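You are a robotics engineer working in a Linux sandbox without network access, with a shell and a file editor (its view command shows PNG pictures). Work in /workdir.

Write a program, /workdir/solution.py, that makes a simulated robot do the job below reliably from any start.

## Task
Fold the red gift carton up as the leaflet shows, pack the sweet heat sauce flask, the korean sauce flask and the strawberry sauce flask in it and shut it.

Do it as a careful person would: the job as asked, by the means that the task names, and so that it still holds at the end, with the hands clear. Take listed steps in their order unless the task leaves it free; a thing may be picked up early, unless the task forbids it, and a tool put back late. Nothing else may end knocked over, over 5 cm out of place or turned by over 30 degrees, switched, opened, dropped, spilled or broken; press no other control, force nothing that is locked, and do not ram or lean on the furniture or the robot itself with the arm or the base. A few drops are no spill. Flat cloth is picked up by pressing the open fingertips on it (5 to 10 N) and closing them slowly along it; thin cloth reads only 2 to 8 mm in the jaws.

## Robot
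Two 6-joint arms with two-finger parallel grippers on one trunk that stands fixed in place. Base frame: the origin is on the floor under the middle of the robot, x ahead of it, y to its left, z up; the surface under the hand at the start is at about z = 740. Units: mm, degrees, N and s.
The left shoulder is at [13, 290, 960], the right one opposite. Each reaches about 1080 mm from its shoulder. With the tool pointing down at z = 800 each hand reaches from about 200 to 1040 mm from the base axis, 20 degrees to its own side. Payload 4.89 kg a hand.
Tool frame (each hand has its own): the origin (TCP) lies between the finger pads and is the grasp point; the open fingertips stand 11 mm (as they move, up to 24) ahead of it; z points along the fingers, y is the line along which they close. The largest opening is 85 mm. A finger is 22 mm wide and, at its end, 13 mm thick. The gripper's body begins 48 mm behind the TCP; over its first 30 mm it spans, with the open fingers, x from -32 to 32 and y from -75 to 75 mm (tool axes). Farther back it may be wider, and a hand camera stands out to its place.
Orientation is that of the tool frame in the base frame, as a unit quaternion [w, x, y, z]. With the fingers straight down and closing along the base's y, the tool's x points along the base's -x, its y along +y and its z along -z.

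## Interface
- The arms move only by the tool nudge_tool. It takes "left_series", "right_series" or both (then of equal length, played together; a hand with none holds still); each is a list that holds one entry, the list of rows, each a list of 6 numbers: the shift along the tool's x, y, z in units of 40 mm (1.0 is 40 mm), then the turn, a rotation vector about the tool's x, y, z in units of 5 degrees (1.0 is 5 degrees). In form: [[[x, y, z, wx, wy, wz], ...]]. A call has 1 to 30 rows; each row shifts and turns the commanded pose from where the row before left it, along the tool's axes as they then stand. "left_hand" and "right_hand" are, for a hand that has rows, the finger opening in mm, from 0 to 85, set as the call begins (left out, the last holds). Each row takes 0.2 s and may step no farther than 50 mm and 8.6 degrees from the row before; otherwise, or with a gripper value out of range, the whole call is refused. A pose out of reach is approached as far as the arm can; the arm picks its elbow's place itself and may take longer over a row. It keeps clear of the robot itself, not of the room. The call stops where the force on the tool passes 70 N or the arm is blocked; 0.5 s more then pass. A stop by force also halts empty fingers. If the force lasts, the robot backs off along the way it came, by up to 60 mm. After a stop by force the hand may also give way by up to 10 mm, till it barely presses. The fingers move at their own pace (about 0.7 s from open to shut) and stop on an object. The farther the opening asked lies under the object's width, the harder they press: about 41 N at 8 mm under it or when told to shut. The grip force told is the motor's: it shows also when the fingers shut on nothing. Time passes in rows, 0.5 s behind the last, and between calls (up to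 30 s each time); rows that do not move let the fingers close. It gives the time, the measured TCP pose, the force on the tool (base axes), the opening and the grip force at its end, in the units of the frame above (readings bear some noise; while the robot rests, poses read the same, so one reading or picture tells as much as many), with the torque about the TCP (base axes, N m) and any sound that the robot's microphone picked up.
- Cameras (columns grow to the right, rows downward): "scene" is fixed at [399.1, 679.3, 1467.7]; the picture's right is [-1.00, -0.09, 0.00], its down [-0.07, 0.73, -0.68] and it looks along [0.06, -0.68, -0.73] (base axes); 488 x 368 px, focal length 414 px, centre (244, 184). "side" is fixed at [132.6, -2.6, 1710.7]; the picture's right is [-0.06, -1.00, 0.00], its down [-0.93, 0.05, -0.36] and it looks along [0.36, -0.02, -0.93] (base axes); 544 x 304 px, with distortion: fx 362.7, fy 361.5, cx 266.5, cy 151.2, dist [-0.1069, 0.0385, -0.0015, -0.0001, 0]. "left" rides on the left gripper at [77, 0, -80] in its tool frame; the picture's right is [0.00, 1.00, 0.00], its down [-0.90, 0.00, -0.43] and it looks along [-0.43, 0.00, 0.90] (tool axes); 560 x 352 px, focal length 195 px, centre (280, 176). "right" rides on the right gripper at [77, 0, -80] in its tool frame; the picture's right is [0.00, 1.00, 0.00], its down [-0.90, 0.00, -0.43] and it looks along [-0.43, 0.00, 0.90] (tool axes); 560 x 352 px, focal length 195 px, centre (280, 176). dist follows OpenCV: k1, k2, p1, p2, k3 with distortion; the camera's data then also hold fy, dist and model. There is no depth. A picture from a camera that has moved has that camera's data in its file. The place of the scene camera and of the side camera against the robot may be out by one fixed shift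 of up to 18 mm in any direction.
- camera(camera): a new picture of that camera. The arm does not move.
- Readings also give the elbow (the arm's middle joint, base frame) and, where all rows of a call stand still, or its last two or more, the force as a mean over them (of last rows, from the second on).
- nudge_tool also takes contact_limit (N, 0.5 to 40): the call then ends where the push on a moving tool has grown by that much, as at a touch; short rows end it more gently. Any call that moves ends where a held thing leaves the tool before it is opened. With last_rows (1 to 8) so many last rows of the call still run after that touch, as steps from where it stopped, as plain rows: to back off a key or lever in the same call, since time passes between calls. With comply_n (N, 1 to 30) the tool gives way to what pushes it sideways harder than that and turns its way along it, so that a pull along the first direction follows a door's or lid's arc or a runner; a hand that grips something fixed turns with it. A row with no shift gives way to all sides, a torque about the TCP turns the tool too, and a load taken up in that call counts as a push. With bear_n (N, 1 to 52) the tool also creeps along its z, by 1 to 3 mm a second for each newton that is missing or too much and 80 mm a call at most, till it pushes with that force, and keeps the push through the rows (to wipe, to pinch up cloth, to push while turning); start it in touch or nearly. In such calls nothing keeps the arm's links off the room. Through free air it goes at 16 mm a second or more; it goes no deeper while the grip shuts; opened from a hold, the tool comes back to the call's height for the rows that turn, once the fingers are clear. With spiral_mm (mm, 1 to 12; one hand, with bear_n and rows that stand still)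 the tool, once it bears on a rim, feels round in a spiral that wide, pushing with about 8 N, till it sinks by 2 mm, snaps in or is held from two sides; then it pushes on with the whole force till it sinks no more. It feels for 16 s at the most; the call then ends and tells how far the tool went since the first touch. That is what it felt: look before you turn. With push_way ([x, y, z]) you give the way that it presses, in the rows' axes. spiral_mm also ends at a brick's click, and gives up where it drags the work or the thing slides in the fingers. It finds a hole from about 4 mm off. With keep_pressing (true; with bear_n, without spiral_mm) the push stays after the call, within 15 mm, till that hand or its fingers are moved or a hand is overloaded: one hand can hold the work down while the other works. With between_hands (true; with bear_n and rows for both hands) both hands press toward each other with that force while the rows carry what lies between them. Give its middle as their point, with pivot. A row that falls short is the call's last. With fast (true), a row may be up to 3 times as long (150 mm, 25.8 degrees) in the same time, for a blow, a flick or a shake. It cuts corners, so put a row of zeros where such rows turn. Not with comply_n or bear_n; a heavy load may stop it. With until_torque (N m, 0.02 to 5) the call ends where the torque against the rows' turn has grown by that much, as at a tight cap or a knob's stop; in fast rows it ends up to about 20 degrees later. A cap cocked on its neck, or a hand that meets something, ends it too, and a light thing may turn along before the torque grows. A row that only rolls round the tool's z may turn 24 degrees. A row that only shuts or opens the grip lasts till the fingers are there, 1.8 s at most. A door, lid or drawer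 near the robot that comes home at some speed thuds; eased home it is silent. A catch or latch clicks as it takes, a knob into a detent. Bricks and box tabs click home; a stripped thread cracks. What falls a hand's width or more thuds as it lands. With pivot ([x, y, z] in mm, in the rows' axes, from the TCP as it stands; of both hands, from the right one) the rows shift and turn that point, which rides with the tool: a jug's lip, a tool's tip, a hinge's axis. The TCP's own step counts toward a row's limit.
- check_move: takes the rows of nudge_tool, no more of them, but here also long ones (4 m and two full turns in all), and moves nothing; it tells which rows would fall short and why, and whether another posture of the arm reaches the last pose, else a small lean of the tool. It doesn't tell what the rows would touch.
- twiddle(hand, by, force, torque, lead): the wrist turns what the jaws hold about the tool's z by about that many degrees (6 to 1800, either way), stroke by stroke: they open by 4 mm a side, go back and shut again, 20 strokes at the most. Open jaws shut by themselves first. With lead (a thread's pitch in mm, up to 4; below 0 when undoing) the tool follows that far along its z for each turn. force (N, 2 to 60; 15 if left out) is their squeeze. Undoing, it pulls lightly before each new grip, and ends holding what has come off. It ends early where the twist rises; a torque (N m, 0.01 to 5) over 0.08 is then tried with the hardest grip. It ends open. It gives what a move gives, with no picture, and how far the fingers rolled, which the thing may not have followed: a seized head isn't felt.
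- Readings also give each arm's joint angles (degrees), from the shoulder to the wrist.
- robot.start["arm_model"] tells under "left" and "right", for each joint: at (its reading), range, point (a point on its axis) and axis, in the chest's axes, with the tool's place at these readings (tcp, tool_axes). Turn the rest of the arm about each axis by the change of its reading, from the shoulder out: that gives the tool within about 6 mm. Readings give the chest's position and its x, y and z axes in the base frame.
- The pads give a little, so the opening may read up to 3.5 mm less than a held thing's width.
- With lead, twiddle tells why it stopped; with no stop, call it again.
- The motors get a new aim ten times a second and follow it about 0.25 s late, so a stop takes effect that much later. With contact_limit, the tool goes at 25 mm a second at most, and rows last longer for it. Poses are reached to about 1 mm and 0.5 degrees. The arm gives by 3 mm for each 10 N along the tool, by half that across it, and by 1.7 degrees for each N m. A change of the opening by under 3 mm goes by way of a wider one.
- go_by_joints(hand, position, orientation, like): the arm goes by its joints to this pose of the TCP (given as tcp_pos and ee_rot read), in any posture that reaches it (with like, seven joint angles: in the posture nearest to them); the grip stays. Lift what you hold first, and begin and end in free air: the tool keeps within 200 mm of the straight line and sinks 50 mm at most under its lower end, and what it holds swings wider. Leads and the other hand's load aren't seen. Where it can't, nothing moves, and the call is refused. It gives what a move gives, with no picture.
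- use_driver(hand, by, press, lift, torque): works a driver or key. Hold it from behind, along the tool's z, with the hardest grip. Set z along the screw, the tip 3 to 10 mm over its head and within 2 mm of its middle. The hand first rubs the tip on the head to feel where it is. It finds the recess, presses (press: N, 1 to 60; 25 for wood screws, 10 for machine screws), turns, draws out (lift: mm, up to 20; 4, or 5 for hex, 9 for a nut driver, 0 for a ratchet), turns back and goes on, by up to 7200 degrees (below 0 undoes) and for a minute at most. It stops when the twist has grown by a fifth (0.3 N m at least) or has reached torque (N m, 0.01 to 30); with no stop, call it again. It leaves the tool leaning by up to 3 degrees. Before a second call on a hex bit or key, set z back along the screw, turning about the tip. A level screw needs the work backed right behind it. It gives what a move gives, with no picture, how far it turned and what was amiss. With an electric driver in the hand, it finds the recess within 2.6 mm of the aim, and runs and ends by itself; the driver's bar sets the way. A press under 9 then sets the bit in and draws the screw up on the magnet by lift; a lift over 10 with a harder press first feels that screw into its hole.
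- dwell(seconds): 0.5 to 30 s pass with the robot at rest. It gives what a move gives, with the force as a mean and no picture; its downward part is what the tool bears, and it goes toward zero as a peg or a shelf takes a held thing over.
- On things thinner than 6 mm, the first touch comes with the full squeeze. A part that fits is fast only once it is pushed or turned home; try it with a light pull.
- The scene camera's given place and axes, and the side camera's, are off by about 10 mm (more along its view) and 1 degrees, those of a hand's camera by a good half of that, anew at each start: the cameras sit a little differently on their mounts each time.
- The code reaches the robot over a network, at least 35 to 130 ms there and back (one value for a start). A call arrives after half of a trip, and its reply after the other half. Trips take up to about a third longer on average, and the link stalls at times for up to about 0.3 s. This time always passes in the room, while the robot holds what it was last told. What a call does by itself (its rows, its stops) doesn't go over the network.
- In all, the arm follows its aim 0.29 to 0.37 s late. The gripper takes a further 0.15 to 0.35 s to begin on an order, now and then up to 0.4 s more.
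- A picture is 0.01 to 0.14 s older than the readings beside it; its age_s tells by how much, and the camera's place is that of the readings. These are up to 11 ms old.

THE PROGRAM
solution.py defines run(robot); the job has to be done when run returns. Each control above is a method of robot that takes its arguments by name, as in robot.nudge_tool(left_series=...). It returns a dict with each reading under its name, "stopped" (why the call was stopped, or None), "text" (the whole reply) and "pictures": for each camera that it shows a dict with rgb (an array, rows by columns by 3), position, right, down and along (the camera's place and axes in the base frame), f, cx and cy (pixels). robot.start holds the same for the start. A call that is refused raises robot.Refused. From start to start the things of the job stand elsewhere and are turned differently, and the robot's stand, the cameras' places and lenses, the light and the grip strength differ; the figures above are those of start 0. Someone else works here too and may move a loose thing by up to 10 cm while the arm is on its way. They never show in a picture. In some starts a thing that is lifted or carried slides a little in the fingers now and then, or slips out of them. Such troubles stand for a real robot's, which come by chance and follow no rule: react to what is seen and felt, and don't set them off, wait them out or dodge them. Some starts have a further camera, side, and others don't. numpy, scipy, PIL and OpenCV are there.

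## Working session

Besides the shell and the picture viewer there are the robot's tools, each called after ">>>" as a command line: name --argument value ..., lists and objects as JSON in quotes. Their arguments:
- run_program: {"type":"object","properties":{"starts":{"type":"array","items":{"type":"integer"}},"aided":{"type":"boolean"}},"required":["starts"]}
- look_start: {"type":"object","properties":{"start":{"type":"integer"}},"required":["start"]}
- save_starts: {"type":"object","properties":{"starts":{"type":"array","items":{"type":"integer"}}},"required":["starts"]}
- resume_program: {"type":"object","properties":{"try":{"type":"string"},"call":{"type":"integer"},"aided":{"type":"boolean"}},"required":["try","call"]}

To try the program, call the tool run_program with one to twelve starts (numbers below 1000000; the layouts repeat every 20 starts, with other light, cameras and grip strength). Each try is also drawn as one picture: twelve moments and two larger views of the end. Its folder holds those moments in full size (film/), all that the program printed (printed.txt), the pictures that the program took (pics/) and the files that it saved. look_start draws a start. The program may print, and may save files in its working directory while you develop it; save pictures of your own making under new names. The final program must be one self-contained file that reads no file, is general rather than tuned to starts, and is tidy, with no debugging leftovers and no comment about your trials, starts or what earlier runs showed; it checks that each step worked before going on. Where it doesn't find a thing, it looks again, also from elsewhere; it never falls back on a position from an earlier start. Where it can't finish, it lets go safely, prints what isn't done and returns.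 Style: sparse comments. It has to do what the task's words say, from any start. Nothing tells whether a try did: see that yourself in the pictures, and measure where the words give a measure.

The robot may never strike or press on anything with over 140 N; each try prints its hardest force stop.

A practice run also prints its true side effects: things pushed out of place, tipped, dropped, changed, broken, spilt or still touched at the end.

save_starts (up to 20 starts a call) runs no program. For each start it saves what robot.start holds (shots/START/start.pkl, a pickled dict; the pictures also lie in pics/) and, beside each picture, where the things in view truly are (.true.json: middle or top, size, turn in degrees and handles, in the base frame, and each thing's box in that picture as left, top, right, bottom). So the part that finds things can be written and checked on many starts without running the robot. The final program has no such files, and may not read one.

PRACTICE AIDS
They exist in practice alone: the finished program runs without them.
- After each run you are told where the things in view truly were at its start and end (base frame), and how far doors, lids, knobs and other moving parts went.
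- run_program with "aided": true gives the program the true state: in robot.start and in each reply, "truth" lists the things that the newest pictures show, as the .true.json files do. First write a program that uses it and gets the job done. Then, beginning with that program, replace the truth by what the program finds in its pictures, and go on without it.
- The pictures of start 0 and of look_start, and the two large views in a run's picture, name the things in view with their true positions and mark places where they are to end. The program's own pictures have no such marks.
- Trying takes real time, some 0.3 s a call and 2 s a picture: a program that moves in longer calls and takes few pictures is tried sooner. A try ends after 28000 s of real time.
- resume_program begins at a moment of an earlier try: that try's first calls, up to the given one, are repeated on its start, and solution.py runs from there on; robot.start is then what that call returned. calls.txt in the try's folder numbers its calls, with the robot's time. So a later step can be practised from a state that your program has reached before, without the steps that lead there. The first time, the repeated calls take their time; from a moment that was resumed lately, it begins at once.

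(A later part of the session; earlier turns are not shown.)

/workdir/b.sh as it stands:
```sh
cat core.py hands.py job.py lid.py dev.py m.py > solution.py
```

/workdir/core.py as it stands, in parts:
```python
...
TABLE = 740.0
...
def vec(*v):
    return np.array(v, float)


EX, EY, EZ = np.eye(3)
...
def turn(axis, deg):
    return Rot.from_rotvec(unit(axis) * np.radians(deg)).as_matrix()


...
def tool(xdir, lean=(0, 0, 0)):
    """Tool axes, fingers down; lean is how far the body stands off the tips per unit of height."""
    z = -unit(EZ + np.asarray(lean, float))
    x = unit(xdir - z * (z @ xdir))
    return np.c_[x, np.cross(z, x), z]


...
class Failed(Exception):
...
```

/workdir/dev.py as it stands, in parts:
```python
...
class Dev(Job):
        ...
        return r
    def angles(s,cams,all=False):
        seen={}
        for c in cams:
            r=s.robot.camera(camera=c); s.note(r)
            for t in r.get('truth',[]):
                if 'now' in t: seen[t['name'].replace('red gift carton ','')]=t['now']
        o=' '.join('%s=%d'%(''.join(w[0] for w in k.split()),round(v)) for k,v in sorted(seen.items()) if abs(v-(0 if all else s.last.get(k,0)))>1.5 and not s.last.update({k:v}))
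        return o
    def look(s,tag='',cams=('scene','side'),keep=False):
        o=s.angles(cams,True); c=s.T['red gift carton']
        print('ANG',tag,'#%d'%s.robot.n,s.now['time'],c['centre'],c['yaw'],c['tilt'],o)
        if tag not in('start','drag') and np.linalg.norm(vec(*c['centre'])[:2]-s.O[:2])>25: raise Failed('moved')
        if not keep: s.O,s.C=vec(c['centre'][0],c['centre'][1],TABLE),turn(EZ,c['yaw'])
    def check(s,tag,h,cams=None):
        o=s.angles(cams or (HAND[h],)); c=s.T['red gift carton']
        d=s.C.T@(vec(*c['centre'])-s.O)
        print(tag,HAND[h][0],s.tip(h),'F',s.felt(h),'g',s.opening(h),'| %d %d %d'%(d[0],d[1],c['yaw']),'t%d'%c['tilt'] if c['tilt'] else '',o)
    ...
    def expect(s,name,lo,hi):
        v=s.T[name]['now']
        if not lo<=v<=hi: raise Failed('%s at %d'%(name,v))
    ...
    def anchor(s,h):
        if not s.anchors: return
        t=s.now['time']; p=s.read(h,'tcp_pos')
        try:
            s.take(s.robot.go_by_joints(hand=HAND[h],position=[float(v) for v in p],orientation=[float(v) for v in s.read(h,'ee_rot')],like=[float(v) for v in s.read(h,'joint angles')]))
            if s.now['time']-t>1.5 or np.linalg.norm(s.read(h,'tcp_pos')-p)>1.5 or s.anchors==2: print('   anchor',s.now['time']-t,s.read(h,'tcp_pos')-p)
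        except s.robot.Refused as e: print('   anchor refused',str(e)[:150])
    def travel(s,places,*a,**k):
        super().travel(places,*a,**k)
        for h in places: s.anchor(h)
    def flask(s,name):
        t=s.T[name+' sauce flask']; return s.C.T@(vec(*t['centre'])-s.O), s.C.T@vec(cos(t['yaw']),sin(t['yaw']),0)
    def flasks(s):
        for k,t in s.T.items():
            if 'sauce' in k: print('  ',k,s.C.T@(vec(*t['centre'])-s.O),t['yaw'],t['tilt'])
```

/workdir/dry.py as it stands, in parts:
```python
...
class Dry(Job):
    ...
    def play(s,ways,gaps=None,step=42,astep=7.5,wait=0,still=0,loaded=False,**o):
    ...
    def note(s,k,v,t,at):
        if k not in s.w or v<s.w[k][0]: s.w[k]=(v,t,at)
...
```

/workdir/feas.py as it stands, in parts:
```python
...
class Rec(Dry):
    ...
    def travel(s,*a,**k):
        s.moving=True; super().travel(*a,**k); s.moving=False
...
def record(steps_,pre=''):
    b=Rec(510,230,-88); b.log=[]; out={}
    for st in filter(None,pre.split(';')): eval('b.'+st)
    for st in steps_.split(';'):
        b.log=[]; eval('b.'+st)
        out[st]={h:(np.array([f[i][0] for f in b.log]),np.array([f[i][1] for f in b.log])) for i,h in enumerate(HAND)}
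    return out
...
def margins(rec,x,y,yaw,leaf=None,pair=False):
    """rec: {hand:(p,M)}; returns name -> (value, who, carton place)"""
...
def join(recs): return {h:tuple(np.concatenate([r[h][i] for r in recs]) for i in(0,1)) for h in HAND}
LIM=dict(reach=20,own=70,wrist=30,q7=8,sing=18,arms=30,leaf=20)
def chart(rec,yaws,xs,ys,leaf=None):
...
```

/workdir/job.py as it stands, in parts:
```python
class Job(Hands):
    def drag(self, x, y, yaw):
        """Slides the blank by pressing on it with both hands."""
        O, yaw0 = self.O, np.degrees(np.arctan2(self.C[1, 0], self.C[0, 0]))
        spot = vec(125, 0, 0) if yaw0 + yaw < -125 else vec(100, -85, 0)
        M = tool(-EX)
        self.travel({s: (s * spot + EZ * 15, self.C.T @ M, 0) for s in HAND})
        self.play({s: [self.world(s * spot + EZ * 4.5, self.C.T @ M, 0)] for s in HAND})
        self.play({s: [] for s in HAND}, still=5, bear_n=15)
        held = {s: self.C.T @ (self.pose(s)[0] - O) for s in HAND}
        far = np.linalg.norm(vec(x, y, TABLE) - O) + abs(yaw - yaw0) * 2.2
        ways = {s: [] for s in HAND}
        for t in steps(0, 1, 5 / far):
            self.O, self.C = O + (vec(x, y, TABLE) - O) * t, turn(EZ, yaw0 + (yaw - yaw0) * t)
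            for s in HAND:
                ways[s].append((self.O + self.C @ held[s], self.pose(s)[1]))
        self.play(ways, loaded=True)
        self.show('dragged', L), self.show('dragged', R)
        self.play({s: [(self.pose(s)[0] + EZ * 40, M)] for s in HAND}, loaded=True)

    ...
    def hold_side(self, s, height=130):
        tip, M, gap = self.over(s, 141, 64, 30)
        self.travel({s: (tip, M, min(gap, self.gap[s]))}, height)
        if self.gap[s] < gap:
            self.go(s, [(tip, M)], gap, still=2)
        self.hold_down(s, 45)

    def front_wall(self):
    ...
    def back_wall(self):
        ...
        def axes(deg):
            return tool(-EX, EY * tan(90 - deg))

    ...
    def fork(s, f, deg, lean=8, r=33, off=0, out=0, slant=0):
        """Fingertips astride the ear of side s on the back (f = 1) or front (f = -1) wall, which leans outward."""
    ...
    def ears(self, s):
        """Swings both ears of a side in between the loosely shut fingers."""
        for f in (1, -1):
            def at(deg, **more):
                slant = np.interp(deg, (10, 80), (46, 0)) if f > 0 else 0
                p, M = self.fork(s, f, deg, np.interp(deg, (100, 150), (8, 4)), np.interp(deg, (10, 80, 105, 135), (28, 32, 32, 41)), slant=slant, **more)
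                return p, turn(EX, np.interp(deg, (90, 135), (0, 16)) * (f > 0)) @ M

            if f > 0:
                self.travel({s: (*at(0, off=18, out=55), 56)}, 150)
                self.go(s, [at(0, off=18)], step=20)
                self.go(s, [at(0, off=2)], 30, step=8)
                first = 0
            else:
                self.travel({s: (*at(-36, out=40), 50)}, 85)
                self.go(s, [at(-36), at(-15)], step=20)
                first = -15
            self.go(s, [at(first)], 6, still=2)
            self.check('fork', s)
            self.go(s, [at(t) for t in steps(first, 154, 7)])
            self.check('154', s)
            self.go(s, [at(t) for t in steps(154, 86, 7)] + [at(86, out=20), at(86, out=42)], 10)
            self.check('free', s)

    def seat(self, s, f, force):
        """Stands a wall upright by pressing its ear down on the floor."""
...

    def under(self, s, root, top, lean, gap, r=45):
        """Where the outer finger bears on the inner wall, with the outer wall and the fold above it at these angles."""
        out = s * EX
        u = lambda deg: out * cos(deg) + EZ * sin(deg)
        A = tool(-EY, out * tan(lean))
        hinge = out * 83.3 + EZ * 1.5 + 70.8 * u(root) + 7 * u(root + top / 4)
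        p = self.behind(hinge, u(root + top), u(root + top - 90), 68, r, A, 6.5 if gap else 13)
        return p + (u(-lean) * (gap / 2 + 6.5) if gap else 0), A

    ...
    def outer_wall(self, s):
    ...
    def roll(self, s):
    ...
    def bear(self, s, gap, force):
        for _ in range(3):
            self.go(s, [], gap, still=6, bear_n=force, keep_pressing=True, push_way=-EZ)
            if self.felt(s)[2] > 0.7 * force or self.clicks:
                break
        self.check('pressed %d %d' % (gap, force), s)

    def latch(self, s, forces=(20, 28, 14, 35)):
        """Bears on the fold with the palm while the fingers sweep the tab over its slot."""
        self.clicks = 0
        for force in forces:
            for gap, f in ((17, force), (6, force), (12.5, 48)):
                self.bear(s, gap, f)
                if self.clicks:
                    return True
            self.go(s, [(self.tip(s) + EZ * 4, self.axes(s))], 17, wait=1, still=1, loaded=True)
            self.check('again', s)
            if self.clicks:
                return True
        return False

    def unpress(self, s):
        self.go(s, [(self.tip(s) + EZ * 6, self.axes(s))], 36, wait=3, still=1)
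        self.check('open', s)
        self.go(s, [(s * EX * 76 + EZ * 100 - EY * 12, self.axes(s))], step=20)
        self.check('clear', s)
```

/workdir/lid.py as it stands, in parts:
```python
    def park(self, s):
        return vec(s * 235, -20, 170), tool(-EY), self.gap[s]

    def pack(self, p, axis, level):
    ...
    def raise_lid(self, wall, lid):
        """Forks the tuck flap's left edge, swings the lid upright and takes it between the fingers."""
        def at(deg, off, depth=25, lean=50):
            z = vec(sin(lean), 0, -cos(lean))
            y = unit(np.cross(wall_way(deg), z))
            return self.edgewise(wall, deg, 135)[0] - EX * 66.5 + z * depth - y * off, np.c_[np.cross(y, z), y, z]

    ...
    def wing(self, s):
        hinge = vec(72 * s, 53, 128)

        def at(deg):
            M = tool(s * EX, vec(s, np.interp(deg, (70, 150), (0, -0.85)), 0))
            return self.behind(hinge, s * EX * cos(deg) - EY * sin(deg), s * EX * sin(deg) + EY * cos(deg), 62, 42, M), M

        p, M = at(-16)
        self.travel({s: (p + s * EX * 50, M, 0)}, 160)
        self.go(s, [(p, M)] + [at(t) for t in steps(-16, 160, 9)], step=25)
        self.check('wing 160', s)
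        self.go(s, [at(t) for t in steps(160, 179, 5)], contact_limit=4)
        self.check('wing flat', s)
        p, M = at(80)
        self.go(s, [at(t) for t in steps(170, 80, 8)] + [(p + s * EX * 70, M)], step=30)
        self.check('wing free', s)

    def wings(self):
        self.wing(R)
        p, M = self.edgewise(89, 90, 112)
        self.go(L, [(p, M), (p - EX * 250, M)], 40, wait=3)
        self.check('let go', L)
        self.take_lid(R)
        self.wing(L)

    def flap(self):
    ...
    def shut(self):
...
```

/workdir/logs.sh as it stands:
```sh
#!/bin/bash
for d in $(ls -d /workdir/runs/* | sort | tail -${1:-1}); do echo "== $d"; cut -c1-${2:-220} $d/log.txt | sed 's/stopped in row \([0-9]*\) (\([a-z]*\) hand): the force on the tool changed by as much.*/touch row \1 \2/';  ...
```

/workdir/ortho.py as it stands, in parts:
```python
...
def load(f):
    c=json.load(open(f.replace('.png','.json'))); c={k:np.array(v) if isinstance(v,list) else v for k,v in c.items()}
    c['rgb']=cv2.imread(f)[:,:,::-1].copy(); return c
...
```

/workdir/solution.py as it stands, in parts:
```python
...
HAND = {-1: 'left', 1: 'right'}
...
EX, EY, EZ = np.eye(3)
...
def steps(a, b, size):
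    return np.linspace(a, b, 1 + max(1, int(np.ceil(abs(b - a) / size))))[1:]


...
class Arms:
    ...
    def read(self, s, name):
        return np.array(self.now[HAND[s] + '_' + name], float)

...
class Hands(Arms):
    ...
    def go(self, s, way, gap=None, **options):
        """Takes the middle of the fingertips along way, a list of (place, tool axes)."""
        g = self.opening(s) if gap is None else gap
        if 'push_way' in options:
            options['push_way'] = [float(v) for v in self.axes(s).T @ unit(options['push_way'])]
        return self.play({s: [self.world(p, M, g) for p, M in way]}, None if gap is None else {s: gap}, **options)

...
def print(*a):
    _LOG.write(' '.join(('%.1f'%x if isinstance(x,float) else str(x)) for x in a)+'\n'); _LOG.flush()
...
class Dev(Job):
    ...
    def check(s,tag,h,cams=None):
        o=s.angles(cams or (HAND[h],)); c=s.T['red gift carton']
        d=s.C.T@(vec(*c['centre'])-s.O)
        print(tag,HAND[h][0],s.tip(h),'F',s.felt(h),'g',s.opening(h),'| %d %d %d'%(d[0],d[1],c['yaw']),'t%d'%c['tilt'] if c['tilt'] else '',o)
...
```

```bash
cd /workdir && ./logs.sh 1 170
```

```text
== /workdir/runs/038_start0
ANG start #3 499.9 [516.0, 221.0, 741.0] -86.0 0 lfe=89 liw=94 low=90 lwt=86 rbe=89 rfe=89 riw=92 row=90 rwt=87
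forked l [-38.6 199.5 110.7] F [0.2 1.1 0.3] g 70.5 | 0 0 -86  bw=66 fw=83 l=-42
raised l [-45.6  71.5 190.1] F [-0.6  1.  -0.7] g 70.5 | 0 0 -86  l=13
lid taken l [ -0.7  80.2 159.3] F [-2.5  1.4  2.1] g 4.1 | 3 4 -89 t1 l=26 rbe=91 tf=-3
wall up l [ -0.4  54.9 163.4] F [-6.2  4.6 -3.1] g 4.1 | 0 0 -85 t4 l=36 rfe=91 tf=-14
lid up l [  0.5  51.6 167.1] F [ 0.9 -0.2 -0.8] g 3.1 | 6 -28 -86 t3 lbe=89 l=19 tf=2
wing 160 r [ 28.5  22.7 129. ] F [ 0.8 -1.1  0.4] g 0.0 | 3 -29 -86 t3 rfe=89 rlw=160
wing flat r [ 22.9  34.4 127.5] F [ 0.3 -0.6 -0.5] g 0.0 | 3 -22 -85 t3 l=22 rlw=171 tf=-1
wing free r [159.7  23.8 126.7] F [ 0.3  0.7 -0.7] g 0.0 | 3 -23 -85 t3 rlw=93
let go l [-249.4   53.4  184.2] F [ 0.4 -0.   1. ] g 40.0 | 5 -24 -86  l=5 tf=4
lid taken r [ -0.7  49.  163.6] F [-0.   0.8  3.2] g 0.1 | 1 -98 -79 t6 l=-12 tf=26
wing 160 l [-29.2  24.6 128.4] F [ 0.2 -0.   0.4] g 0.0 | 77 -63 -54 t24 l=16 tf=29
wing flat l [-20.5  37.1 128.2] F [ 1.1 -2.9 -0.6] g 0.0 | 66 -71 -61 t24 
wing free l [-158.7   22.2  128.6] F [ 0.1  0.2 -0.4] g 0.0 | 66 -71 -61 t23 tf=25
ANG wings #49 573.5 [449.0, 150.0, 761.0] -61.0 23 bw=67 lbe=89 liw=94 low=90 lwt=86 l=15 rbe=89 rlw=92 rwt=86 tf=25
FAILED moved
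```

```bash
cd /workdir
grep -h -E "seated|^ear |ANG" runs/034_start0/log.txt | cut -c1-190 | head -24; echo; grep -E "fork|154|free|ANG" runs/033_start0/log.txt | cut -c1-170 | head -30
```

```text
ANG start #3 325.9 [514.0, 219.0, 741.0] -86.0 0 bw=68 fw=79 lbe=73 lfe=78 low=35 rbe=68 rfe=78 riw=27 row=34

ANG start #2 0.0 [472.0, 132.0, 741.0] -77.0 0 
ANG drag #12 16.1 [506.0, 215.0, 742.0] -86.0 0 
free r [-27.6 -89.7  50.7] F [ 0.6  0.5 -0.9] g 0.0 | 0 1 -86  fw=93 lfe=-41 rfe=-41
ANG front #45 71.6 [508.0, 215.0, 742.0] -86.0 0 fw=93 lfe=-41 lwt=2 rfe=-41
ANG back #96 152.1 [508.0, 216.0, 742.0] -86.0 0 bw=86 fw=93 lbe=-40 l=-41 rbe=-40 rfe=-41 rwt=3
fork l [-108.8   57.    36.8] F [-0.5  0.1  0.1] g 6.5 | 0 0 -86  lbe=-7
154 l [-43.6  36.5  46.2] F [-2.1 -2.4  4. ] g 8.2 | 0 0 -86 t1 bw=75 lbe=142 l=-45 row=-2
free l [-83.5  32.8  90.8] F [ 0.2 -0.1 -0.6] g 9.8 | 0 0 -86  bw=80 lbe=74 row=0
fork l [-106.9  -64.3   43. ] F [-0.8 -0.2  0. ] g 5.3 | 0 0 -86  fw=84 lfe=-19
154 l [-41.7 -37.3  46.9] F [0.3 0.5 0. ] g 5.5 | 0 0 -86  bw=82 fw=80 lfe=149
free l [-82.6 -31.6  87.9] F [ 0.4  0.1 -0.1] g 10.1 | 0 0 -86  lfe=76
ANG left ears #124 200.8 [509.0, 216.0, 742.0] -86.0 0 lbe=74 lfe=76 lwt=2 rbe=-40 rfe=-41 rwt=3
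fork r [108.4  57.1  36.9] F [0.3 0.7 0. ] g 6.8 | 0 0 -86  bw=87 rbe=-6 rwt=1
154 r [43.9 36.4 46.5] F [3.9 0.8 0.3] g 9.0 | 0 0 -86 t1 bw=75 l=-46 rbe=140
free r [84.  32.  91.2] F [ 0.2 -0.2 -0.1] g 10.2 | 0 0 -86  bw=72 rbe=72
fork r [107.6 -64.9  43.5] F [ 0.2 -0.2 -0.3] g 4.1 | 0 0 -86  fw=83 rfe=-18
154 r [ 43.3 -37.5  47.5] F [-0.8 -0.8  1.2] g 5.1 | 0 0 -86  rfe=150
free r [ 81.9 -30.5  88.5] F [-1.4  0.5  0.3] g 10.2 | 0 0 -86  fw=80 rfe=77
ANG right ears #149 242.4 [509.0, 217.0, 742.0] -86.0 0 bw=72 fw=80 lbe=74 lfe=76 lwt=3 rbe=72 rfe=77
ANG left outer #173 282.0 [511.0, 217.0, 741.0] -86.0 0 bw=71 fw=79 lbe=74 lfe=76 liw=27 low=35 l=-46 rbe=72 rfe=77
ANG right outer #197 322.7 [511.0, 218.0, 741.0] -86.0 0 bw=70 fw=78 lbe=74 lfe=76 low=35 l=-46 rbe=72 rfe=77 riw=26 row=36
ANG walls #217 346.6 [513.0, 218.0, 741.0] -85.0 0 bw=87 fw=89 lbe=74 lfe=76 low=16 rbe=87 rfe=81 riw=26 row=28
ANG left side #242 378.0 [517.0, 218.0, 741.0] -82.0 0 bw=93 lbe=88 lfe=86 rbe=90 rfe=79 riw=26 row=28
ANG right side #273 414.3 [518.0, 217.0, 741.0] -82.0 0 bw=91 fw=84 lbe=88 lfe=86 rbe=90 rfe=89 riw=87 row=90 rwt=92
ANG both #279 423.1 [514.0, 217.0, 741.0] -81.0 0 fw=85 lbe=74 lfe=76 low=8 l=-44 rfe=89 riw=87 row=90 rwt=92
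```

```bash
cd /workdir && python3 - <<'E'
s=open('lid.py').read()
s=s.replace("""        self.go(s, [(p, M)] + [at(t) for t in steps(-16, 160, 9)], step=25)
        self.check('wing 160', s)
        self.go(s, [at(t) for t in steps(160, 179, 5)], contact_limit=4)
        self.check('wing flat', s)
        p, M = at(80)
        self.go(s, [at(t) for t in steps(170, 80, 8)] + [(p + s * EX * 70, M)], step=30)
""","""        self.go(s, [(p, M)] + [at(t) for t in steps(-16, 170, 9)], step=25)
        self.check('wing flat', s)
        p, M = at(80)
        self.go(s, [at(t) for t in steps(170, 80, 8)] + [(p + s * EX * 70, M)], step=30)
""")
open('lid.py','w').write(s)
E
cat > /tmp/t.py <<'E'
import sys; sys.path.insert(0,'/workdir')
from feas import *
r=record('raise_lid(85,43);wings();flap();shut()','travel({s:b.park(s) for s in HAND})'); k=list(r)
chart(join(list(r.values())),(-100,-92,-84,-76),range(580,459,-20),range(170,331,30),(717,-50))
for i in k: print(i,{a:(int(v[0]),v[1],v[2].round()) for a,v in margins(r[i],520,235,-88,(717,-50),True).items() if a=='deep' or v[0]<LIM[a]+25})
E
python3 /tmp/t.py; grep -n "seat(" runs/033_start0/solution.py
```

```text
     yaw -100                | yaw -92                 | yaw -84                 | yaw -76                
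     170 200 230 260 290 320 | 170 200 230 260 290 320 | 170 200 230 260 290 320 | 170 200 230 260 290 320
 580 l20 w 2 w 2 r11 r34 r56 |   .   .   . r17 r40 r62 | l17 l17 l17 r22 r45 r68 | l42 l42 l42 l42 r50 r73
 560 l13 w 3 w 4 w 4 r22 r44 |   .   .   . r 5 r28 r51 | l 1 l 1 l 1 r10 r33 r56 | l26 l26 l26 l26 r38 r61
 540 w 3 w 4 w 4 w 5 r10 r33 |   .   .   .   . r16 r39 |   .   .   .   . r21 r45 | l10 l10 l10 l10 r26 r50
 520 w 4 w 5 w 5 w 6 a 7 r22 |   .   .   .   . r 4 r28 |   .   .   .   . r10 r34 |   .   .   .   . r15 r39
 500 w 5 w 6 w 6 w 6 a 7 r11 |   .   . w 0 w 1 w 1 r17 |   .   .   .   .   . r23 |   . o 7 o14 o17 o17 r28
 480 w 6 w 6 w 6 w 6 a 7 a10 | w 0 w 0 w 1 w 2 w 3 r 7 | o 3 o10 o14 o16 o13 r12 | o19 o30 o37 o40 o39 o35
 460 w 6 w 6 w 6 w 6 w 7 a10 | o 2 o 9 o11 o 7 w 4 w 4 | o24 o32 o37 o37 o32 o22 | o42 o54 o61 o63 o62 o55
deep [321, 294, 262, 236]
raise_lid(85,43) {'sing': (42, 'l', array([-44., 124., 188.])), 'deep': (-196, 'lbox', array([-55., 151., 165.])), 'arms': (44, 'lw2-w3', array([  0.,  53., 190.]))}
wings() {'sing': (40, 'l', array([-63.,   6., 143.])), 'deep': (-152, 'rknuck', array([171.,  85., 180.]))}
flap() {'sing': (35, 'r', array([ -0.,  53., 164.])), 'wrist': (40, 'rbox', array([ -0., -64., 218.])), 'deep': (-119, 'rw1', array([  0.,  53., 220.]))}
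shut() {'sing': (33, 'r', array([  -0., -109.,  238.])), 'wrist': (36, 'rbox', array([  -0., -109.,  238.])), 'deep': (-278, 'lw3', array([-147.,  126.,  180.]))}
411:    def seat(self, s, f, force):
558:    b.seat(R,-1,20); b.leave(R,24); b.check('front seated',R)
559:    b.seat(R,1,30); b.look('walls')
```

```bash
cd /workdir && python3 - <<'E'
import json,glob,pickle
for n in list(range(20)):
    T={}
    for f in glob.glob(f'shots/{n}/pics/*.true.json'):
        for t in json.load(open(f))['things']: T[t['name']]=t
    s=pickle.load(open(f'shots/{n}/start.pkl','rb'))
    l=s['pictures']['left']
    print(n,T['red gift carton']['centre'],s['left_tcp_pos'],s['right_tcp_pos'],s['left_ee_rot'],list(s['pictures']),l['f'],l['rgb'].shape,'dist' in l,s['chest position'])
print(T.keys()); print({k:v for k,v in l.items() if k!='rgb'})
E
ls runs/033_start0/pics | head -5; df -h . | tail -1
```

```text
0 [472.0, 132.0, 741.0] [552.1, 96.9, 1072.7] [625.0, -289.5, 1065.1] [0.0, 0.0, 1.0, 0.0] ['scene', 'right', 'left', 'side'] 194.6 (352, 560, 3) False [-0.0, -0.0, 959.8]
1 [325.0, 329.0, 741.0] [574.6, 558.2, 1048.6] [560.3, -14.6, 1076.5] [0.0, 0.0, 1.0, 0.0] ['scene', 'right', 'left', 'side'] 194.6 (352, 560, 3) False [-0.0, 0.1, 959.9]
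2 [500.0, 128.0, 741.0] [534.7, 168.0, 1016.8] [548.0, -324.2, 1026.7] [0.0, 0.0, 1.0, 0.0] ['scene', 'right', 'left', 'side'] 194.6 (352, 560, 3) False [0.1, -0.1, 959.9]
3 [487.0, 180.0, 741.0] [663.2, 218.6, 1039.4] [598.8, -283.7, 974.2] [0.0, 0.0, 1.0, 0.0] ['scene', 'right', 'left', 'side'] 194.6 (352, 560, 3) False [-0.3, -0.1, 960.1]
4 [505.0, 191.0, 741.0] [654.8, 289.1, 978.7] [650.6, -289.5, 1062.6] [0.0, 0.0, 1.0, 0.0] ['scene', 'right', 'left', 'side'] 194.6 (352, 560, 3) False [-0.1, -0.0, 960.1]
5 [364.0, 150.0, 741.0] [581.2, 163.3, 991.6] [536.9, -328.2, 1035.1] [0.0, 0.0, 1.0, 0.0] ['scene', 'right', 'left', 'side'] 194.6 (352, 560, 3) False [0.2, 0.0, 960.0]
6 [379.0, 310.0, 741.0] [423.4, 419.8, 1064.2] [552.0, -98.7, 1072.4] [0.0, 0.0, 1.0, 0.0] ['scene', 'right', 'left', 'side'] 194.6 (352, 560, 3) False [0.2, 0.1, 960.0]
7 [403.0, 247.0, 741.0] [600.0, 265.4, 1002.3] [606.5, -153.0, 1071.8] [0.0, 0.0, 1.0, 0.0] ['scene', 'right', 'left', 'side'] 194.6 (352, 560, 3) False [0.0, 0.1, 959.9]
8 [375.0, 238.0, 741.0] [576.3, 289.8, 1060.1] [685.5, -228.7, 975.1] [0.0, 0.0, 1.0, 0.0] ['scene', 'right', 'left', 'side'] 194.6 (352, 560, 3) False [0.2, 0.1, 959.9]
9 [538.0, 138.0, 741.0] [534.9, 167.6, 1018.2] [569.6, -399.5, 1068.9] [0.0, 0.0, 1.0, 0.0] ['scene', 'right', 'left', 'side'] 194.6 (352, 560, 3) False [-0.1, -0.0, 959.9]
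10 [353.0, 234.0, 741.0] [533.2, 173.0, 1029.8] [523.6, -199.8, 1063.0] [0.0, 0.0, 1.0, 0.0] ['scene', 'right', 'left', 'side'] 194.6 (352, 560, 3) False [-0.1, 0.2, 959.8]
11 [671.0, 186.0, 741.0] [589.0, 242.8, 1055.4] [700.2, -339.0, 1037.9] [0.0, 0.0, 1.0, 0.0] ['scene', 'right', 'left', 'side'] 194.6 (352, 560, 3) False [-0.0, 0.1, 959.9]
12 [439.0, 84.0, 741.0] [549.1, 113.0, 1010.6] [513.1, -368.1, 1062.9] [0.0, 0.0, 1.0, 0.0] ['scene', 'right', 'left', 'side'] 194.6 (352, 560, 3) False [-0.1, -0.0, 960.0]
13 [514.0, 301.0, 741.0] [553.2, 504.0, 992.1] [560.3, -15.8, 1067.1] [0.0, 0.0, 1.0, 0.0] ['scene', 'right', 'left', 'side'] 194.6 (352, 560, 3) False [-0.1, -0.0, 959.9]
14 [530.0, 227.0, 741.0] [663.4, 352.0, 1044.9] [543.4, -138.2, 1072.2] [0.0, 0.0, 1.0, 0.0] ['scene', 'right', 'left', 'side'] 194.6 (352, 560, 3) False [0.1, -0.1, 960.0]
15 [432.0, 209.0, 741.0] [653.5, 265.4, 990.9] [635.3, -243.5, 1032.7] [0.0, 0.0, 1.0, 0.0] ['scene', 'right', 'left', 'side'] 194.6 (352, 560, 3) False [0.1, 0.1, 960.0]
16 [417.0, 197.0, 741.0] [591.7, 250.7, 1080.0] [646.6, -210.4, 1051.1] [0.0, 0.0, 1.0, 0.0] ['scene', 'right', 'left', 'side'] 194.6 (352, 560, 3) False [-0.1, -0.2, 960.0]
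17 [507.0, 86.0, 741.0] [542.0, 142.8, 1074.0] [606.8, -412.6, 1018.5] [0.0, 0.0, 1.0, 0.0] ['scene', 'right', 'left', 'side'] 194.6 (352, 560, 3) False [0.0, -0.0, 959.9]
18 [575.0, 229.0, 741.0] [568.3, 326.5, 1009.0] [617.6, -235.6, 1059.2] [0.0, 0.0, 1.0, 0.0] ['scene', 'right', 'left', 'side'] 194.6 (352, 560, 3) False [-0.2, -0.1, 959.9]
19 [464.0, 153.0, 741.0] [612.0, 318.7, 1024.4] [530.3, -182.0, 984.2] [0.0, 0.0, 1.0, 0.0] ['scene', 'right', 'left', 'side'] 194.6 (352, 560, 3) False [-0.1, 0.0, 959.8]
dict_keys(['red gift carton', 'sweet heat sauce flask', 'red gift carton inside', 'korean sauce flask', 'strawberry sauce flask', 'cream flask tray', 'red gift carton tuck flap', 'red gift carton lid', 'red gift carton right lid wing', 'red gift carton back wall', 'red gift carton right back ear', 'red gift carton left lid wing', 'red gift carton right front ear', 'gift carton leaflet', 'red gift carton left back ear', 'red gift carton right inner wall'])
{'position': array([ 534.8,  319.1, 1104.3]), 'right': array([ 1.0e-04,  1.0e+00, -1.6e-03]), 'down': array([9.016e-01, 6.000e-04, 4.326e-01]), 'along': array([ 0.4326, -0.0015, -0.9016]), 'f': 194.6, 'cx': 280.0, 'cy': 176.0, 'age_s': 0.03}
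000_left.json
000_left.png
000_right.json
000_right.png
000_scene.json
/dev/vda        252G  2.2G   79G   3% /
```

```bash
cd /workdir && python3 - <<'E'
s=open('job.py').read()
s=s.replace("spot = vec(125, 0, 0) if","spot = vec(138, 0, 0) if")
s=s.replace("""            self.go(s, [at(t) for t in steps(154, 86, 7)] + [at(86, out=20), at(86, out=42)], 10)
""","""            self.go(s, [at(t) for t in steps(154, 84, 7)], 10)
            if s == R:
                self.go(s, [self.fork(s, f, 84, 0, 30)], 0, wait=2, step=5, astep=4)
                self.go(s, [], still=6, bear_n=15, push_way=-EZ)
                self.check('seated', s)
            self.go(s, [(self.tip(s) + EZ * h, self.axes(s)) for h in (3, 44)], 16, wait=2, step=22)
""")
a=s.index("    def seat(self"); b=s.index("    def under(self")
s=s[:a]+s[b:]
a=s.index("    def latch(self"); b=s.index("    def unpress")
s=s[:a]+'''    def latch(self, s):
        """Bears on the fold with the palm while the fingers sweep the tab over its slot."""
        self.clicks = 0
        for force in (20, 28, 14, 35):
            for gap, f in ((17, force), (10, 46), (4, force), (13, 48)):
                self.bear(s, gap, f)
                if self.clicks:
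                    return True
            self.go(s, [(self.tip(s) + EZ * 3, self.axes(s))], 17, wait=1, still=1)
            self.check('again', s)
            if self.clicks:
                return True
        return False

    def slide(self, x, y, yaw):
        """Slides the box along the table by the wall that the right hand holds."""
        self.pressing.discard(R)
        tip, M = self.tip(R) + EZ * 2, self.axes(R)
        self.go(R, [(tip, M)], still=1)
        self.O, self.C = vec(x, y, TABLE), turn(EZ, yaw)
        self.go(R, [(tip, M)], step=12, astep=2)

'''+s[b:]
open('job.py','w').write(s)
s=open('dev.py').read()
s=s.replace("""            r=s.robot.camera(camera=c); s.note(r)
""","""            r=s.snap(c,s.tag)
""")
s=s.replace("""    def angles(s""","""    tag=''
    def snap(s,c,tag):
        import pickle
        r=s.robot.camera(camera=c); s.note(r); p=dict(r['pictures'][c]); p['rgb']=cv2.imencode('.png',p['rgb'])[1]
        with open('snaps.pkl','ab') as f: pickle.dump(dict(tag=tag,cam=c,n=s.robot.n,pic=p,truth=r.get('truth'),known={k:v.get('now') for k,v in s.T.items()},now={k:v for k,v in s.now.items() if k not in('pictures','truth','text','arm_model')}),f)
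        return r
    def angles(s""")
s=s.replace("o=s.angles(cams,True);","s.tag=tag; o=s.angles(cams,True);").replace("o=s.angles(cams or","s.tag=tag; o=s.angles(cams or")
s=s.replace("""        for h in places: s.anchor(h)
""","""        for h in places: s.anchor(h); s.snap(HAND[h],'travel '+__import__('sys')._getframe(1).f_code.co_name)
""")
s=s.replace("if tag not in('start','drag') and","if tag not in('start','drag','slid') and")
open('dev.py','w').write(s)
E
cat > m.py <<'E'

PLAN={(325,329):([(412,270,-80)],(505,250,-88)),(403,247):([(408,235,-86)],(510,250,-88)),(575,229):([(525,245,-88)],None),(514,301):([(470,385,8),(470,350,-82)],(505,362,-83)),(472,132):([(505,230,-88)],None)}
def run(robot):
  b=Dev(robot); BOTH=('left','right')
  def bring(x,y,yaw,n=3):
    for _ in range(n):
        c=b.T['red gift carton']
        if np.hypot(c['centre'][0]-x,c['centre'][1]-y)<10 and abs(c['yaw']-yaw)<4: break
        k=1.12
        b.drag(*(vec(*b.O[:2],c['yaw'])*(1-k)+k*vec(x,y,yaw))); b.look('drag',BOTH)
  try:
    A,B=PLAN[tuple(int(v) for v in b.T['red gift carton']['centre'][:2])]
    b.play({s:[(vec(420,85-s*215,1000),tool(-EX))] for s in HAND}); b.look('survey',BOTH)
    for P in A: bring(*P,n=1 if P!=A[-1] else 3)
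    for k in range(3):
        b.travel({s:(vec(s*150,30*k,130),tool((-EY,s*EX,EY)[k]),85) for s in HAND},100)
    b.front_wall(); b.look('front'); b.expect('front wall',70,110)
    b.back_wall(); b.look('back'); b.expect('back wall',70,110)
    if B: bring(*B,n=2); b.hold_side(R)
    b.ears(L); b.look('left ears'); b.hold_side(L); b.ears(R); b.look('right ears')
    b.outer_wall(L); b.look('left outer'); b.outer_wall(R); b.look('right outer')
    for s in (R,L):
        b.roll(s)
        if not b.latch(s): raise Failed('no click')
        if s==R: b.bear(R,0,35)
    b.unpress(L); b.travel({L:b.park(L)},150)
    b.slide(525,235,-88); b.unpress(R); b.travel({R:b.park(R)},150); b.look('slid',BOTH+('side',))
    b.expect('left outer wall',85,95); b.expect('right outer wall',85,95)
    for k,name in enumerate(('sweet heat','korean','strawberry')):
        b.pack(*b.flask(name),k); b.check('packed',R)
    b.flasks()
    w=b.T['back wall']['now']
    b.raise_lid(w,w+b.T['lid']['now'])
    b.wings(); b.look('wings')
    b.flap(); b.look('flap')
    b.shut(); b.travel({s:b.park(s) for s in HAND},150); b.look('shut',BOTH+('side',)); b.flasks()
  except Failed as e: print('FAILED',e)
E
./b.sh; grep -n "def look" -A6 dev.py; python3 dry.py 'ears(R);roll(R);slide(525,235,-88);unpress(R)' '[(505,362,-83)]'
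```

```text
48:    def look(s,tag='',cams=('scene','side'),keep=False):
49-        s.tag=tag; o=s.angles(cams,True); c=s.T['red gift carton']
50-        print('ANG',tag,'#%d'%s.robot.n,s.now['time'],c['centre'],c['yaw'],c['tilt'],o)
51-        if tag not in('start','drag','slid') and np.linalg.norm(vec(*c['centre'])[:2]-s.O[:2])>25: raise Failed('moved')
52-        if not keep: s.O,s.C=vec(c['centre'][0],c['centre'][1],TABLE),turn(EZ,c['yaw'])
53-    def check(s,tag,h,cams=None):
54-        s.tag=tag; o=s.angles(cams or (HAND[h],)); c=s.T['red gift carton']
(505, 362, -83)
  ears(R)    
  roll(R)    
  slide(525, 
  unpress(R) 
```

>>> run_program --starts '[21,27,38,33]' --aided true

```text
start 21: the program ran to its end; ended at 5 s after 6 calls; force stops 0; side effects: none; picture: runs/039_start21/film.png
truly, at the start (base frame, mm): red gift carton middle [325.0, 329.0, 741.0], turned -74.0 degrees; sweet heat sauce flask middle [464.0, -120.0, 752.0], turned 74.0 degrees; red gift carton inside top [328.0, 330.0, 743.0], turned -74.0 degrees; korean sauce flask middle [387.0, -93.0, 752.0], turned 67.0 degrees; strawberry sauce flask middle [309.0, -66.0, 752.0], turned 73.0 degrees; red gift carton tuck flap middle [569.0, 398.0, 741.0], turned to -0.0 degrees (shut 90.0, open 0.0); red gift carton left lid wing middle [463.0, 470.0, 741.0], turned to 0.0 degrees (shut 90.0, open 0.0); gift carton leaflet middle [717.0, -50.0, 873.0], turned -93.0 degrees; red gift carton lid middle [490.0, 376.0, 741.0], turned to -0.0 degrees (shut 90.0, open 0.0); red gift carton left back ear middle [379.0, 451.0, 741.0], turned to 0.0 degrees (shut 90.0, open 0.0); red gift carton back wall middle [408.0, 353.0, 741.0], turned to -0.0 degrees (shut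 90.0, open 0.0); red gift carton right lid wing middle [516.0, 281.0, 741.0], turned to 0.0 degrees (shut 90.0, open 0.0); green napkin middle [714.0, 691.0, 755.0]; cream flask tray middle [386.0, -95.0, 747.0], turned 71.0 degrees; red gift carton right back ear middle [435.0, 253.0, 741.0], turned to 0.0 degrees (shut 90.0, open 0.0); red gift carton left outer wall middle [292.0, 444.0, 741.0], turned to 0.0 degrees (shut 90.0, open 0.0)
truly, at the end (base frame, mm): red gift carton middle [325.0, 329.0, 741.0], turned -74.0 degrees; sweet heat sauce flask middle [464.0, -120.0, 752.0], turned 74.0 degrees; red gift carton inside top [328.0, 330.0, 743.0], turned -74.0 degrees; korean sauce flask middle [387.0, -93.0, 752.0], turned 67.0 degrees; strawberry sauce flask middle [309.0, -66.0, 752.0], turned 73.0 degrees; red gift carton left outer wall middle [292.0, 444.0, 741.0], turned to 0.0 degrees (shut 90.0, open 0.0); red gift carton left wall top middle [282.0, 481.0, 741.0], turned to -0.0 degrees (shut 90.0, open 0.0); red gift carton left inner wall middle [271.0, 517.0, 741.0], turned to -0.0 degrees (shut 90.0, open 0.0); red gift carton left back ear middle [379.0, 451.0, 741.0], turned to 0.0 degrees (shut 90.0, open 0.0); red gift carton left front ear middle [214.0, 405.0, 741.0], turned to -0.0 degrees (shut 90.0, open 0.0); red gift carton right inner wall middle [378.0, 141.0, 741.0], turned to -0.0 degrees (shut 90.0, open 0.0); red gift carton right wall top middle [367.0, 177.0, 741.0], turned to -0.0 degrees (shut 90.0, open 0.0); red gift carton right outer wall middle [357.0, 215.0, 741.0], turned to 0.0 degrees (shut 90.0, open 0.0); red gift carton back wall middle [408.0, 353.0, 741.0], turned to -0.0 degrees (shut 90.0, open 0.0);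 red gift carton front wall middle [241.0, 305.0, 741.0], turned to -0.0 degrees (shut 90.0, open 0.0); red gift carton left lid wing middle [463.0, 470.0, 741.0], turned to 0.0 degrees (shut 90.0, open 0.0)
truly, parts that move: red gift carton tuck flap turns from 90 (shut) to 0 (open) degrees: -0 at the start, -0 to -0 on the way, -0 at the end; red gift carton left lid wing turns from 90 (shut) to 0 (open) degrees: 0 at the start, 0 to 0 on the way, 0 at the end; red gift carton lid turns from 90 (shut) to 0 (open) degrees: -0 at the start, -0 to -0 on the way, -0 at the end; red gift carton left back ear turns from 90 (shut) to 0 (open) degrees: 0 at the start, 0 to 0 on the way, 0 at the end; red gift carton back wall turns from 90 (shut) to 0 (open) degrees: -0 at the start, -0 to -0 on the way, -0 at the end; red gift carton right lid wing turns from 90 (shut) to 0 (open) degrees: 0 at the start, 0 to 0 on the way, 0 at the end; red gift carton right back ear turns from 90 (shut) to 0 (open) degrees: 0 at the start, 0 to 0 on the way, 0 at the end; red gift carton left outer wall turns from 90 (shut) to 0 (open) degrees: 0 at the start, 0 to 0 on the way, 0 at the end

start 27: the program ran to its end; ended at 25 s after 27 calls; force stops 0; side effects: none; picture: runs/039_start27/film.png
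truly, at the start (base frame, mm): red gift carton middle [403.0, 247.0, 741.0], turned -81.0 degrees; sweet heat sauce flask middle [509.0, -207.0, 752.0], turned 54.0 degrees; red gift carton inside top [407.0, 248.0, 743.0], turned -81.0 degrees; korean sauce flask middle [445.0, -155.0, 752.0], turned 47.0 degrees; strawberry sauce flask middle [381.0, -103.0, 752.0], turned 53.0 degrees; gift carton leaflet middle [716.0, -97.0, 873.0], turned -89.0 degrees; red gift carton back wall middle [489.0, 260.0, 741.0], turned to -0.0 degrees (shut 90.0, open 0.0); cream flask tray middle [443.0, -157.0, 747.0], turned 51.0 degrees; red gift carton lid middle [573.0, 274.0, 741.0], turned to -0.0 degrees (shut 90.0, open 0.0); red gift carton right back ear middle [503.0, 159.0, 741.0], turned to 0.0 degrees (shut 90.0, open 0.0); red gift carton left back ear middle [471.0, 362.0, 741.0], turned to 0.0 degrees (shut 90.0, open 0.0); red gift carton right lid wing middle [587.0, 176.0, 741.0], turned to 0.0 degrees (shut 90.0, open 0.0); red gift carton left lid wing middle [557.0, 370.0, 741.0], turned to 0.0 degrees (shut 90.0, open 0.0); red gift carton right outer wall middle [421.0, 129.0, 741.0], turned to 0.0 degrees (shut 90.0, open 0.0); red gift carton tuck flap middle [654.0, 286.0, 741.0], turned to -0.0 degrees (shut 90.0, open 0.0); red gift carton left outer wall middle [384.0, 365.0, 741.0], turned to 0.0 degrees (shut 90.0, open 0.0)
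truly, at the end (base frame, mm): red gift carton middle [408.0, 237.0, 742.0], turned -86.0 degrees; sweet heat sauce flask middle [509.0, -207.0, 752.0], turned 54.0 degrees; red gift carton inside top [412.0, 237.0, 743.0], turned -86.0 degrees; korean sauce flask middle [445.0, -155.0, 752.0], turned 47.0 degrees; strawberry sauce flask middle [381.0, -103.0, 752.0], turned 53.0 degrees; red gift carton right back ear middle [501.0, 141.0, 742.0], turned to 0.0 degrees (shut 90.0, open 0.0); red gift carton left back ear middle [486.0, 346.0, 742.0], turned to 0.0 degrees (shut 90.0, open 0.0); red gift carton left wall top middle [396.0, 394.0, 742.0], turned to 1.0 degrees (shut 90.0, open 0.0); red gift carton right wall top middle [420.0, 79.0, 742.0], turned to 0.7 degrees (shut 90.0, open 0.0); red gift carton left outer wall middle [399.0, 355.0, 742.0], turned to -0.0 degrees (shut 90.0, open 0.0); red gift carton right outer wall middle [417.0, 118.0, 742.0], turned to -0.0 degrees (shut 90.0, open 0.0); red gift carton right inner wall middle [423.0, 41.0, 742.0], turned to -0.0 degrees (shut 90.0, open 0.0); red gift carton left inner wall middle [393.0, 432.0, 742.0], turned to -0.0 degrees (shut 90.0, open 0.0); red gift carton right lid wing middle [587.0, 152.0, 742.0], turned to 0.0 degrees (shut 90.0, open 0.0); red gift carton left lid wing middle [572.0, 348.0, 742.0], turned to 0.0 degrees (shut 90.0, open 0.0); red gift carton left front ear middle [315.0, 332.0, 742.0], turned to 0.0 degrees (shut 90.0, open 0.0)
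truly, parts that move: red gift carton back wall turns from 90 (shut) to 0 (open) degrees: -0 at the start, -0 to -0 on the way, -0 at the end; red gift carton lid turns from 90 (shut) to 0 (open) degrees: -0 at the start, -0 to -0 on the way, -0 at the end; red gift carton right back ear turns from 90 (shut) to 0 (open) degrees: 0 at the start, 0 to 0 on the way, 0 at the end; red gift carton left back ear turns from 90 (shut) to 0 (open) degrees: 0 at the start, 0 to 0 on the way, 0 at the end; red gift carton right lid wing turns from 90 (shut) to 0 (open) degrees: 0 at the start, 0 to 0 on the way, 0 at the end; red gift carton left lid wing turns from 90 (shut) to 0 (open) degrees: 0 at the start, 0 to 0 on the way, 0 at the end; red gift carton right outer wall turns from 90 (shut) to 0 (open) degrees: 0 at the start, -0.1 to 0 on the way, -0 at the end; red gift carton tuck flap turns from 90 (shut) to 0 (open) degrees: -0 at the start, -0 to -0 on the way, -0 at the end

start 38: the program ran to its end; ended at 39 s after 39 calls; force stops 0; side effects: none; picture: runs/039_start38/film.png
truly, at the start (base frame, mm): red gift carton middle [575.0, 229.0, 741.0], turned -63.0 degrees; sweet heat sauce flask middle [484.0, -228.0, 752.0], turned -56.0 degrees; red gift carton inside top [579.0, 231.0, 743.0], turned -63.0 degrees; korean sauce flask middle [554.0, -185.0, 752.0], turned -63.0 degrees; strawberry sauce flask middle [624.0, -142.0, 752.0], turned -57.0 degrees; cream flask tray middle [552.0, -183.0, 747.0], turned -59.0 degrees; red gift carton left outer wall middle [521.0, 335.0, 741.0], turned to 0.0 degrees (shut 90.0, open 0.0); red gift carton front wall middle [498.0, 190.0, 741.0], turned to -0.0 degrees (shut 90.0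, open 0.0); red gift carton left front ear middle [452.0, 282.0, 741.0], turned to -0.0 degrees (shut 90.0, open 0.0); red gift carton back wall middle [653.0, 269.0, 741.0], turned to -0.0 degrees (shut 90.0, open 0.0); red gift carton left back ear middle [605.0, 359.0, 741.0], turned to 0.0 degrees (shut 90.0, open 0.0); red gift carton left wall top middle [503.0, 370.0, 741.0], turned to -0.0 degrees (shut 90.0, open 0.0); red gift carton left inner wall middle [486.0, 403.0, 741.0], turned to -0.0 degrees (shut 90.0, open 0.0); red gift carton right outer wall middle [629.0, 123.0, 741.0], turned to 0.0 degrees (shut 90.0, open 0.0); red gift carton right front ear middle [545.0, 99.0, 741.0], turned to -0.0 degrees (shut 90.0, open 0.0); red gift carton right back ear middle [698.0, 176.0, 741.0], turned to 0.0 degrees (shut 90.0, open 0.0)
truly, at the end (base frame, mm): red gift carton middle [532.0, 244.0, 742.0], turned -85.0 degrees; sweet heat sauce flask middle [484.0, -228.0, 752.0], turned -56.0 degrees; red gift carton inside top [535.0, 244.0, 743.0], turned -85.0 degrees; korean sauce flask middle [554.0, -185.0, 752.0], turned -63.0 degrees; strawberry sauce flask middle [624.0, -142.0, 752.0], turned -57.0 degrees; red gift carton left back ear middle [607.0, 354.0, 742.0], turned to 0.0 degrees (shut 90.0, open 0.0); red gift carton right back ear middle [626.0, 150.0, 742.0], turned to 0.0 degrees (shut 90.0, open 0.0); red gift carton right wall top middle [546.0, 87.0, 742.0], turned to 0.8 degrees (shut 90.0, open 0.0); red gift carton left wall top middle [517.0, 401.0, 742.0], turned to 0.7 degrees (shut 90.0, open 0.0); red gift carton left outer wall middle [521.0, 363.0, 742.0], turned to 0.0 degrees (shut 90.0, open 0.0); red gift carton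 right outer wall middle [542.0, 126.0, 742.0], turned to -0.0 degrees (shut 90.0, open 0.0); red gift carton right inner wall middle [550.0, 49.0, 742.0], turned to -0.0 degrees (shut 90.0, open 0.0); red gift carton left inner wall middle [513.0, 439.0, 742.0], turned to -0.0 degrees (shut 90.0, open 0.0); red gift carton left lid wing middle [693.0, 358.0, 742.0], turned to 0.0 degrees (shut 90.0, open 0.0); red gift carton right lid wing middle [711.0, 162.0, 742.0], turned to 0.0 degrees (shut 90.0, open 0.0); red gift carton left front ear middle [437.0, 338.0, 742.0], turned to 0.0 degrees (shut 90.0, open 0.0)
truly, parts that move: red gift carton left outer wall turns from 90 (shut) to 0 (open) degrees: 0 at the start, -0.1 to 0 on the way, 0 at the end; red gift carton front wall turns from 90 (shut) to 0 (open) degrees: -0 at the start, -0 to -0 on the way, 0 at the end; red gift carton left front ear turns from 90 (shut) to 0 (open) degrees: -0 at the start, -0 to -0 on the way, 0 at the end; red gift carton back wall turns from 90 (shut) to 0 (open) degrees: -0 at the start, -0 to -0 on the way, -0 at the end; red gift carton left back ear turns from 90 (shut) to 0 (open) degrees: 0 at the start, 0 to 0 on the way, 0 at the end; red gift carton left wall top turns from 90 (shut) to 0 (open) degrees: -0 at the start, -0 to 0.7 on the way, 0.7 at the end; red gift carton left inner wall turns from 90 (shut) to 0 (open) degrees: -0 at the start, -0 to -0 on the way, -0 at the end; red gift carton right outer wall turns from 90 (shut) to 0 (open) degrees: 0 at the start, -0.1 to 0 on the way, -0 at the end

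start 33: the program ran to its end; ended at 71 s after 62 calls; force stops 1, the hardest at 70 N; side effects: none; picture: runs/039_start33/film.png
truly, at the start (base frame, mm): red gift carton middle [514.0, 301.0, 741.0], turned 8.0 degrees; sweet heat sauce flask middle [552.0, -7.0, 752.0], turned 78.0 degrees; red gift carton inside top [514.0, 305.0, 743.0], turned 8.0 degrees; korean sauce flask middle [473.0, 14.0, 752.0], turned 71.0 degrees; strawberry sauce flask middle [393.0, 36.0, 752.0], turned 77.0 degrees; gift carton leaflet middle [752.0, -62.0, 873.0], turned -95.0 degrees; cream flask tray middle [472.0, 12.0, 747.0], turned 75.0 degrees; red gift carton front wall middle [526.0, 215.0, 741.0], turned to -0.0 degrees (shut 90.0, open 0.0); red gift carton back wall middle [502.0, 387.0, 741.0], turned to -0.0 degrees (shut 90.0, open 0.0); red gift carton lid middle [491.0, 472.0, 741.0], turned to -0.0 degrees (shut 90.0, open 0.0); red gift carton right front ear middle [628.0, 230.0, 741.0], turned to -0.0 degrees (shut 90.0, open 0.0); red gift carton right back ear middle [604.0, 399.0, 741.0], turned to 0.0 degrees (shut 90.0, open 0.0); red gift carton left back ear middle [401.0, 372.0, 741.0], turned to 0.0 degrees (shut 90.0, open 0.0); red gift carton left front ear middle [424.0, 202.0, 741.0], turned to -0.0 degrees (shut 90.0, open 0.0); red gift carton right lid wing middle [588.0, 484.0, 741.0], turned to 0.0 degrees (shut 90.0, open 0.0); red gift carton left lid wing middle [394.0, 458.0, 741.0], turned to 0.0 degrees (shut 90.0, open 0.0)
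truly, at the end (base frame, mm): red gift carton middle [474.0, 349.0, 742.0], turned -80.0 degrees; sweet heat sauce flask middle [552.0, -7.0, 752.0], turned 78.0 degrees; red gift carton inside top [478.0, 350.0, 743.0], turned -80.0 degrees; korean sauce flask middle [473.0, 14.0, 752.0], turned 71.0 degrees; strawberry sauce flask middle [393.0, 36.0, 752.0], turned 77.0 degrees; red gift carton left wall top middle [447.0, 505.0, 742.0], turned to 0.9 degrees (shut 90.0, open 0.0); red gift carton left back ear middle [541.0, 465.0, 742.0], turned to 0.0 degrees (shut 90.0, open 0.0); red gift carton right wall top middle [500.0, 194.0, 742.0], turned to 0.6 degrees (shut 90.0, open 0.0); red gift carton right back ear middle [575.0, 263.0, 742.0], turned to 0.3 degrees (shut 90.0, open 0.0); red gift carton left outer wall middle [454.0, 467.0, 741.0], turned to -0.0 degrees (shut 90.0, open 0.0); red gift carton right outer wall middle [494.0, 232.0, 741.0], turned to -0.0 degrees (shut 90.0, open 0.0); red gift carton left inner wall middle [441.0, 542.0, 742.0], turned to 0.0 degrees (shut 90.0, open 0.0); red gift carton right inner wall middle [507.0, 157.0, 742.0], turned to -0.0 degrees (shut 90.0, open 0.0); red gift carton right lid wing middle [659.0, 282.0, 742.0], turned to 0.2 degrees (shut 90.0, open 0.0); red gift carton left lid wing middle [626.0, 475.0, 742.0], turned to 0.5 degrees (shut 90.0, open 0.0); red gift carton left front ear middle [372.0, 436.0, 742.0], turned to 0.2 degrees (shut 90.0, open 0.0)
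truly, parts that move: red gift carton front wall turns from 90 (shut) to 0 (open) degrees: -0 at the start, -0.2 to 0.1 on the way, 0.1 at the end; red gift carton back wall turns from 90 (shut) to 0 (open) degrees: -0 at the start, -0 to 0.1 on the way, 0.1 at the end; red gift carton lid turns from 90 (shut) to 0 (open) degrees: -0 at the start, -0 to 0.1 on the way, 0.1 at the end; red gift carton right front ear turns from 90 (shut) to 0 (open) degrees: -0 at the start, -0.1 to 0.3 on the way, 0.2 at the end; red gift carton right back ear turns from 90 (shut) to 0 (open) degrees: 0 at the start, 0 to 0.3 on the way, 0.3 at the end; red gift carton left back ear turns from 90 (shut) to 0 (open) degrees: 0 at the start, -0.1 to 0 on the way, 0 at the end; red gift carton left front ear turns from 90 (shut) to 0 (open) degrees: -0 at the start, -0 to 0.2 on the way, 0.2 at the end; red gift carton right lid wing turns from 90 (shut) to 0 (open) degrees: 0 at the start, 0 to 0.2 on the way, 0.2 at the end
```

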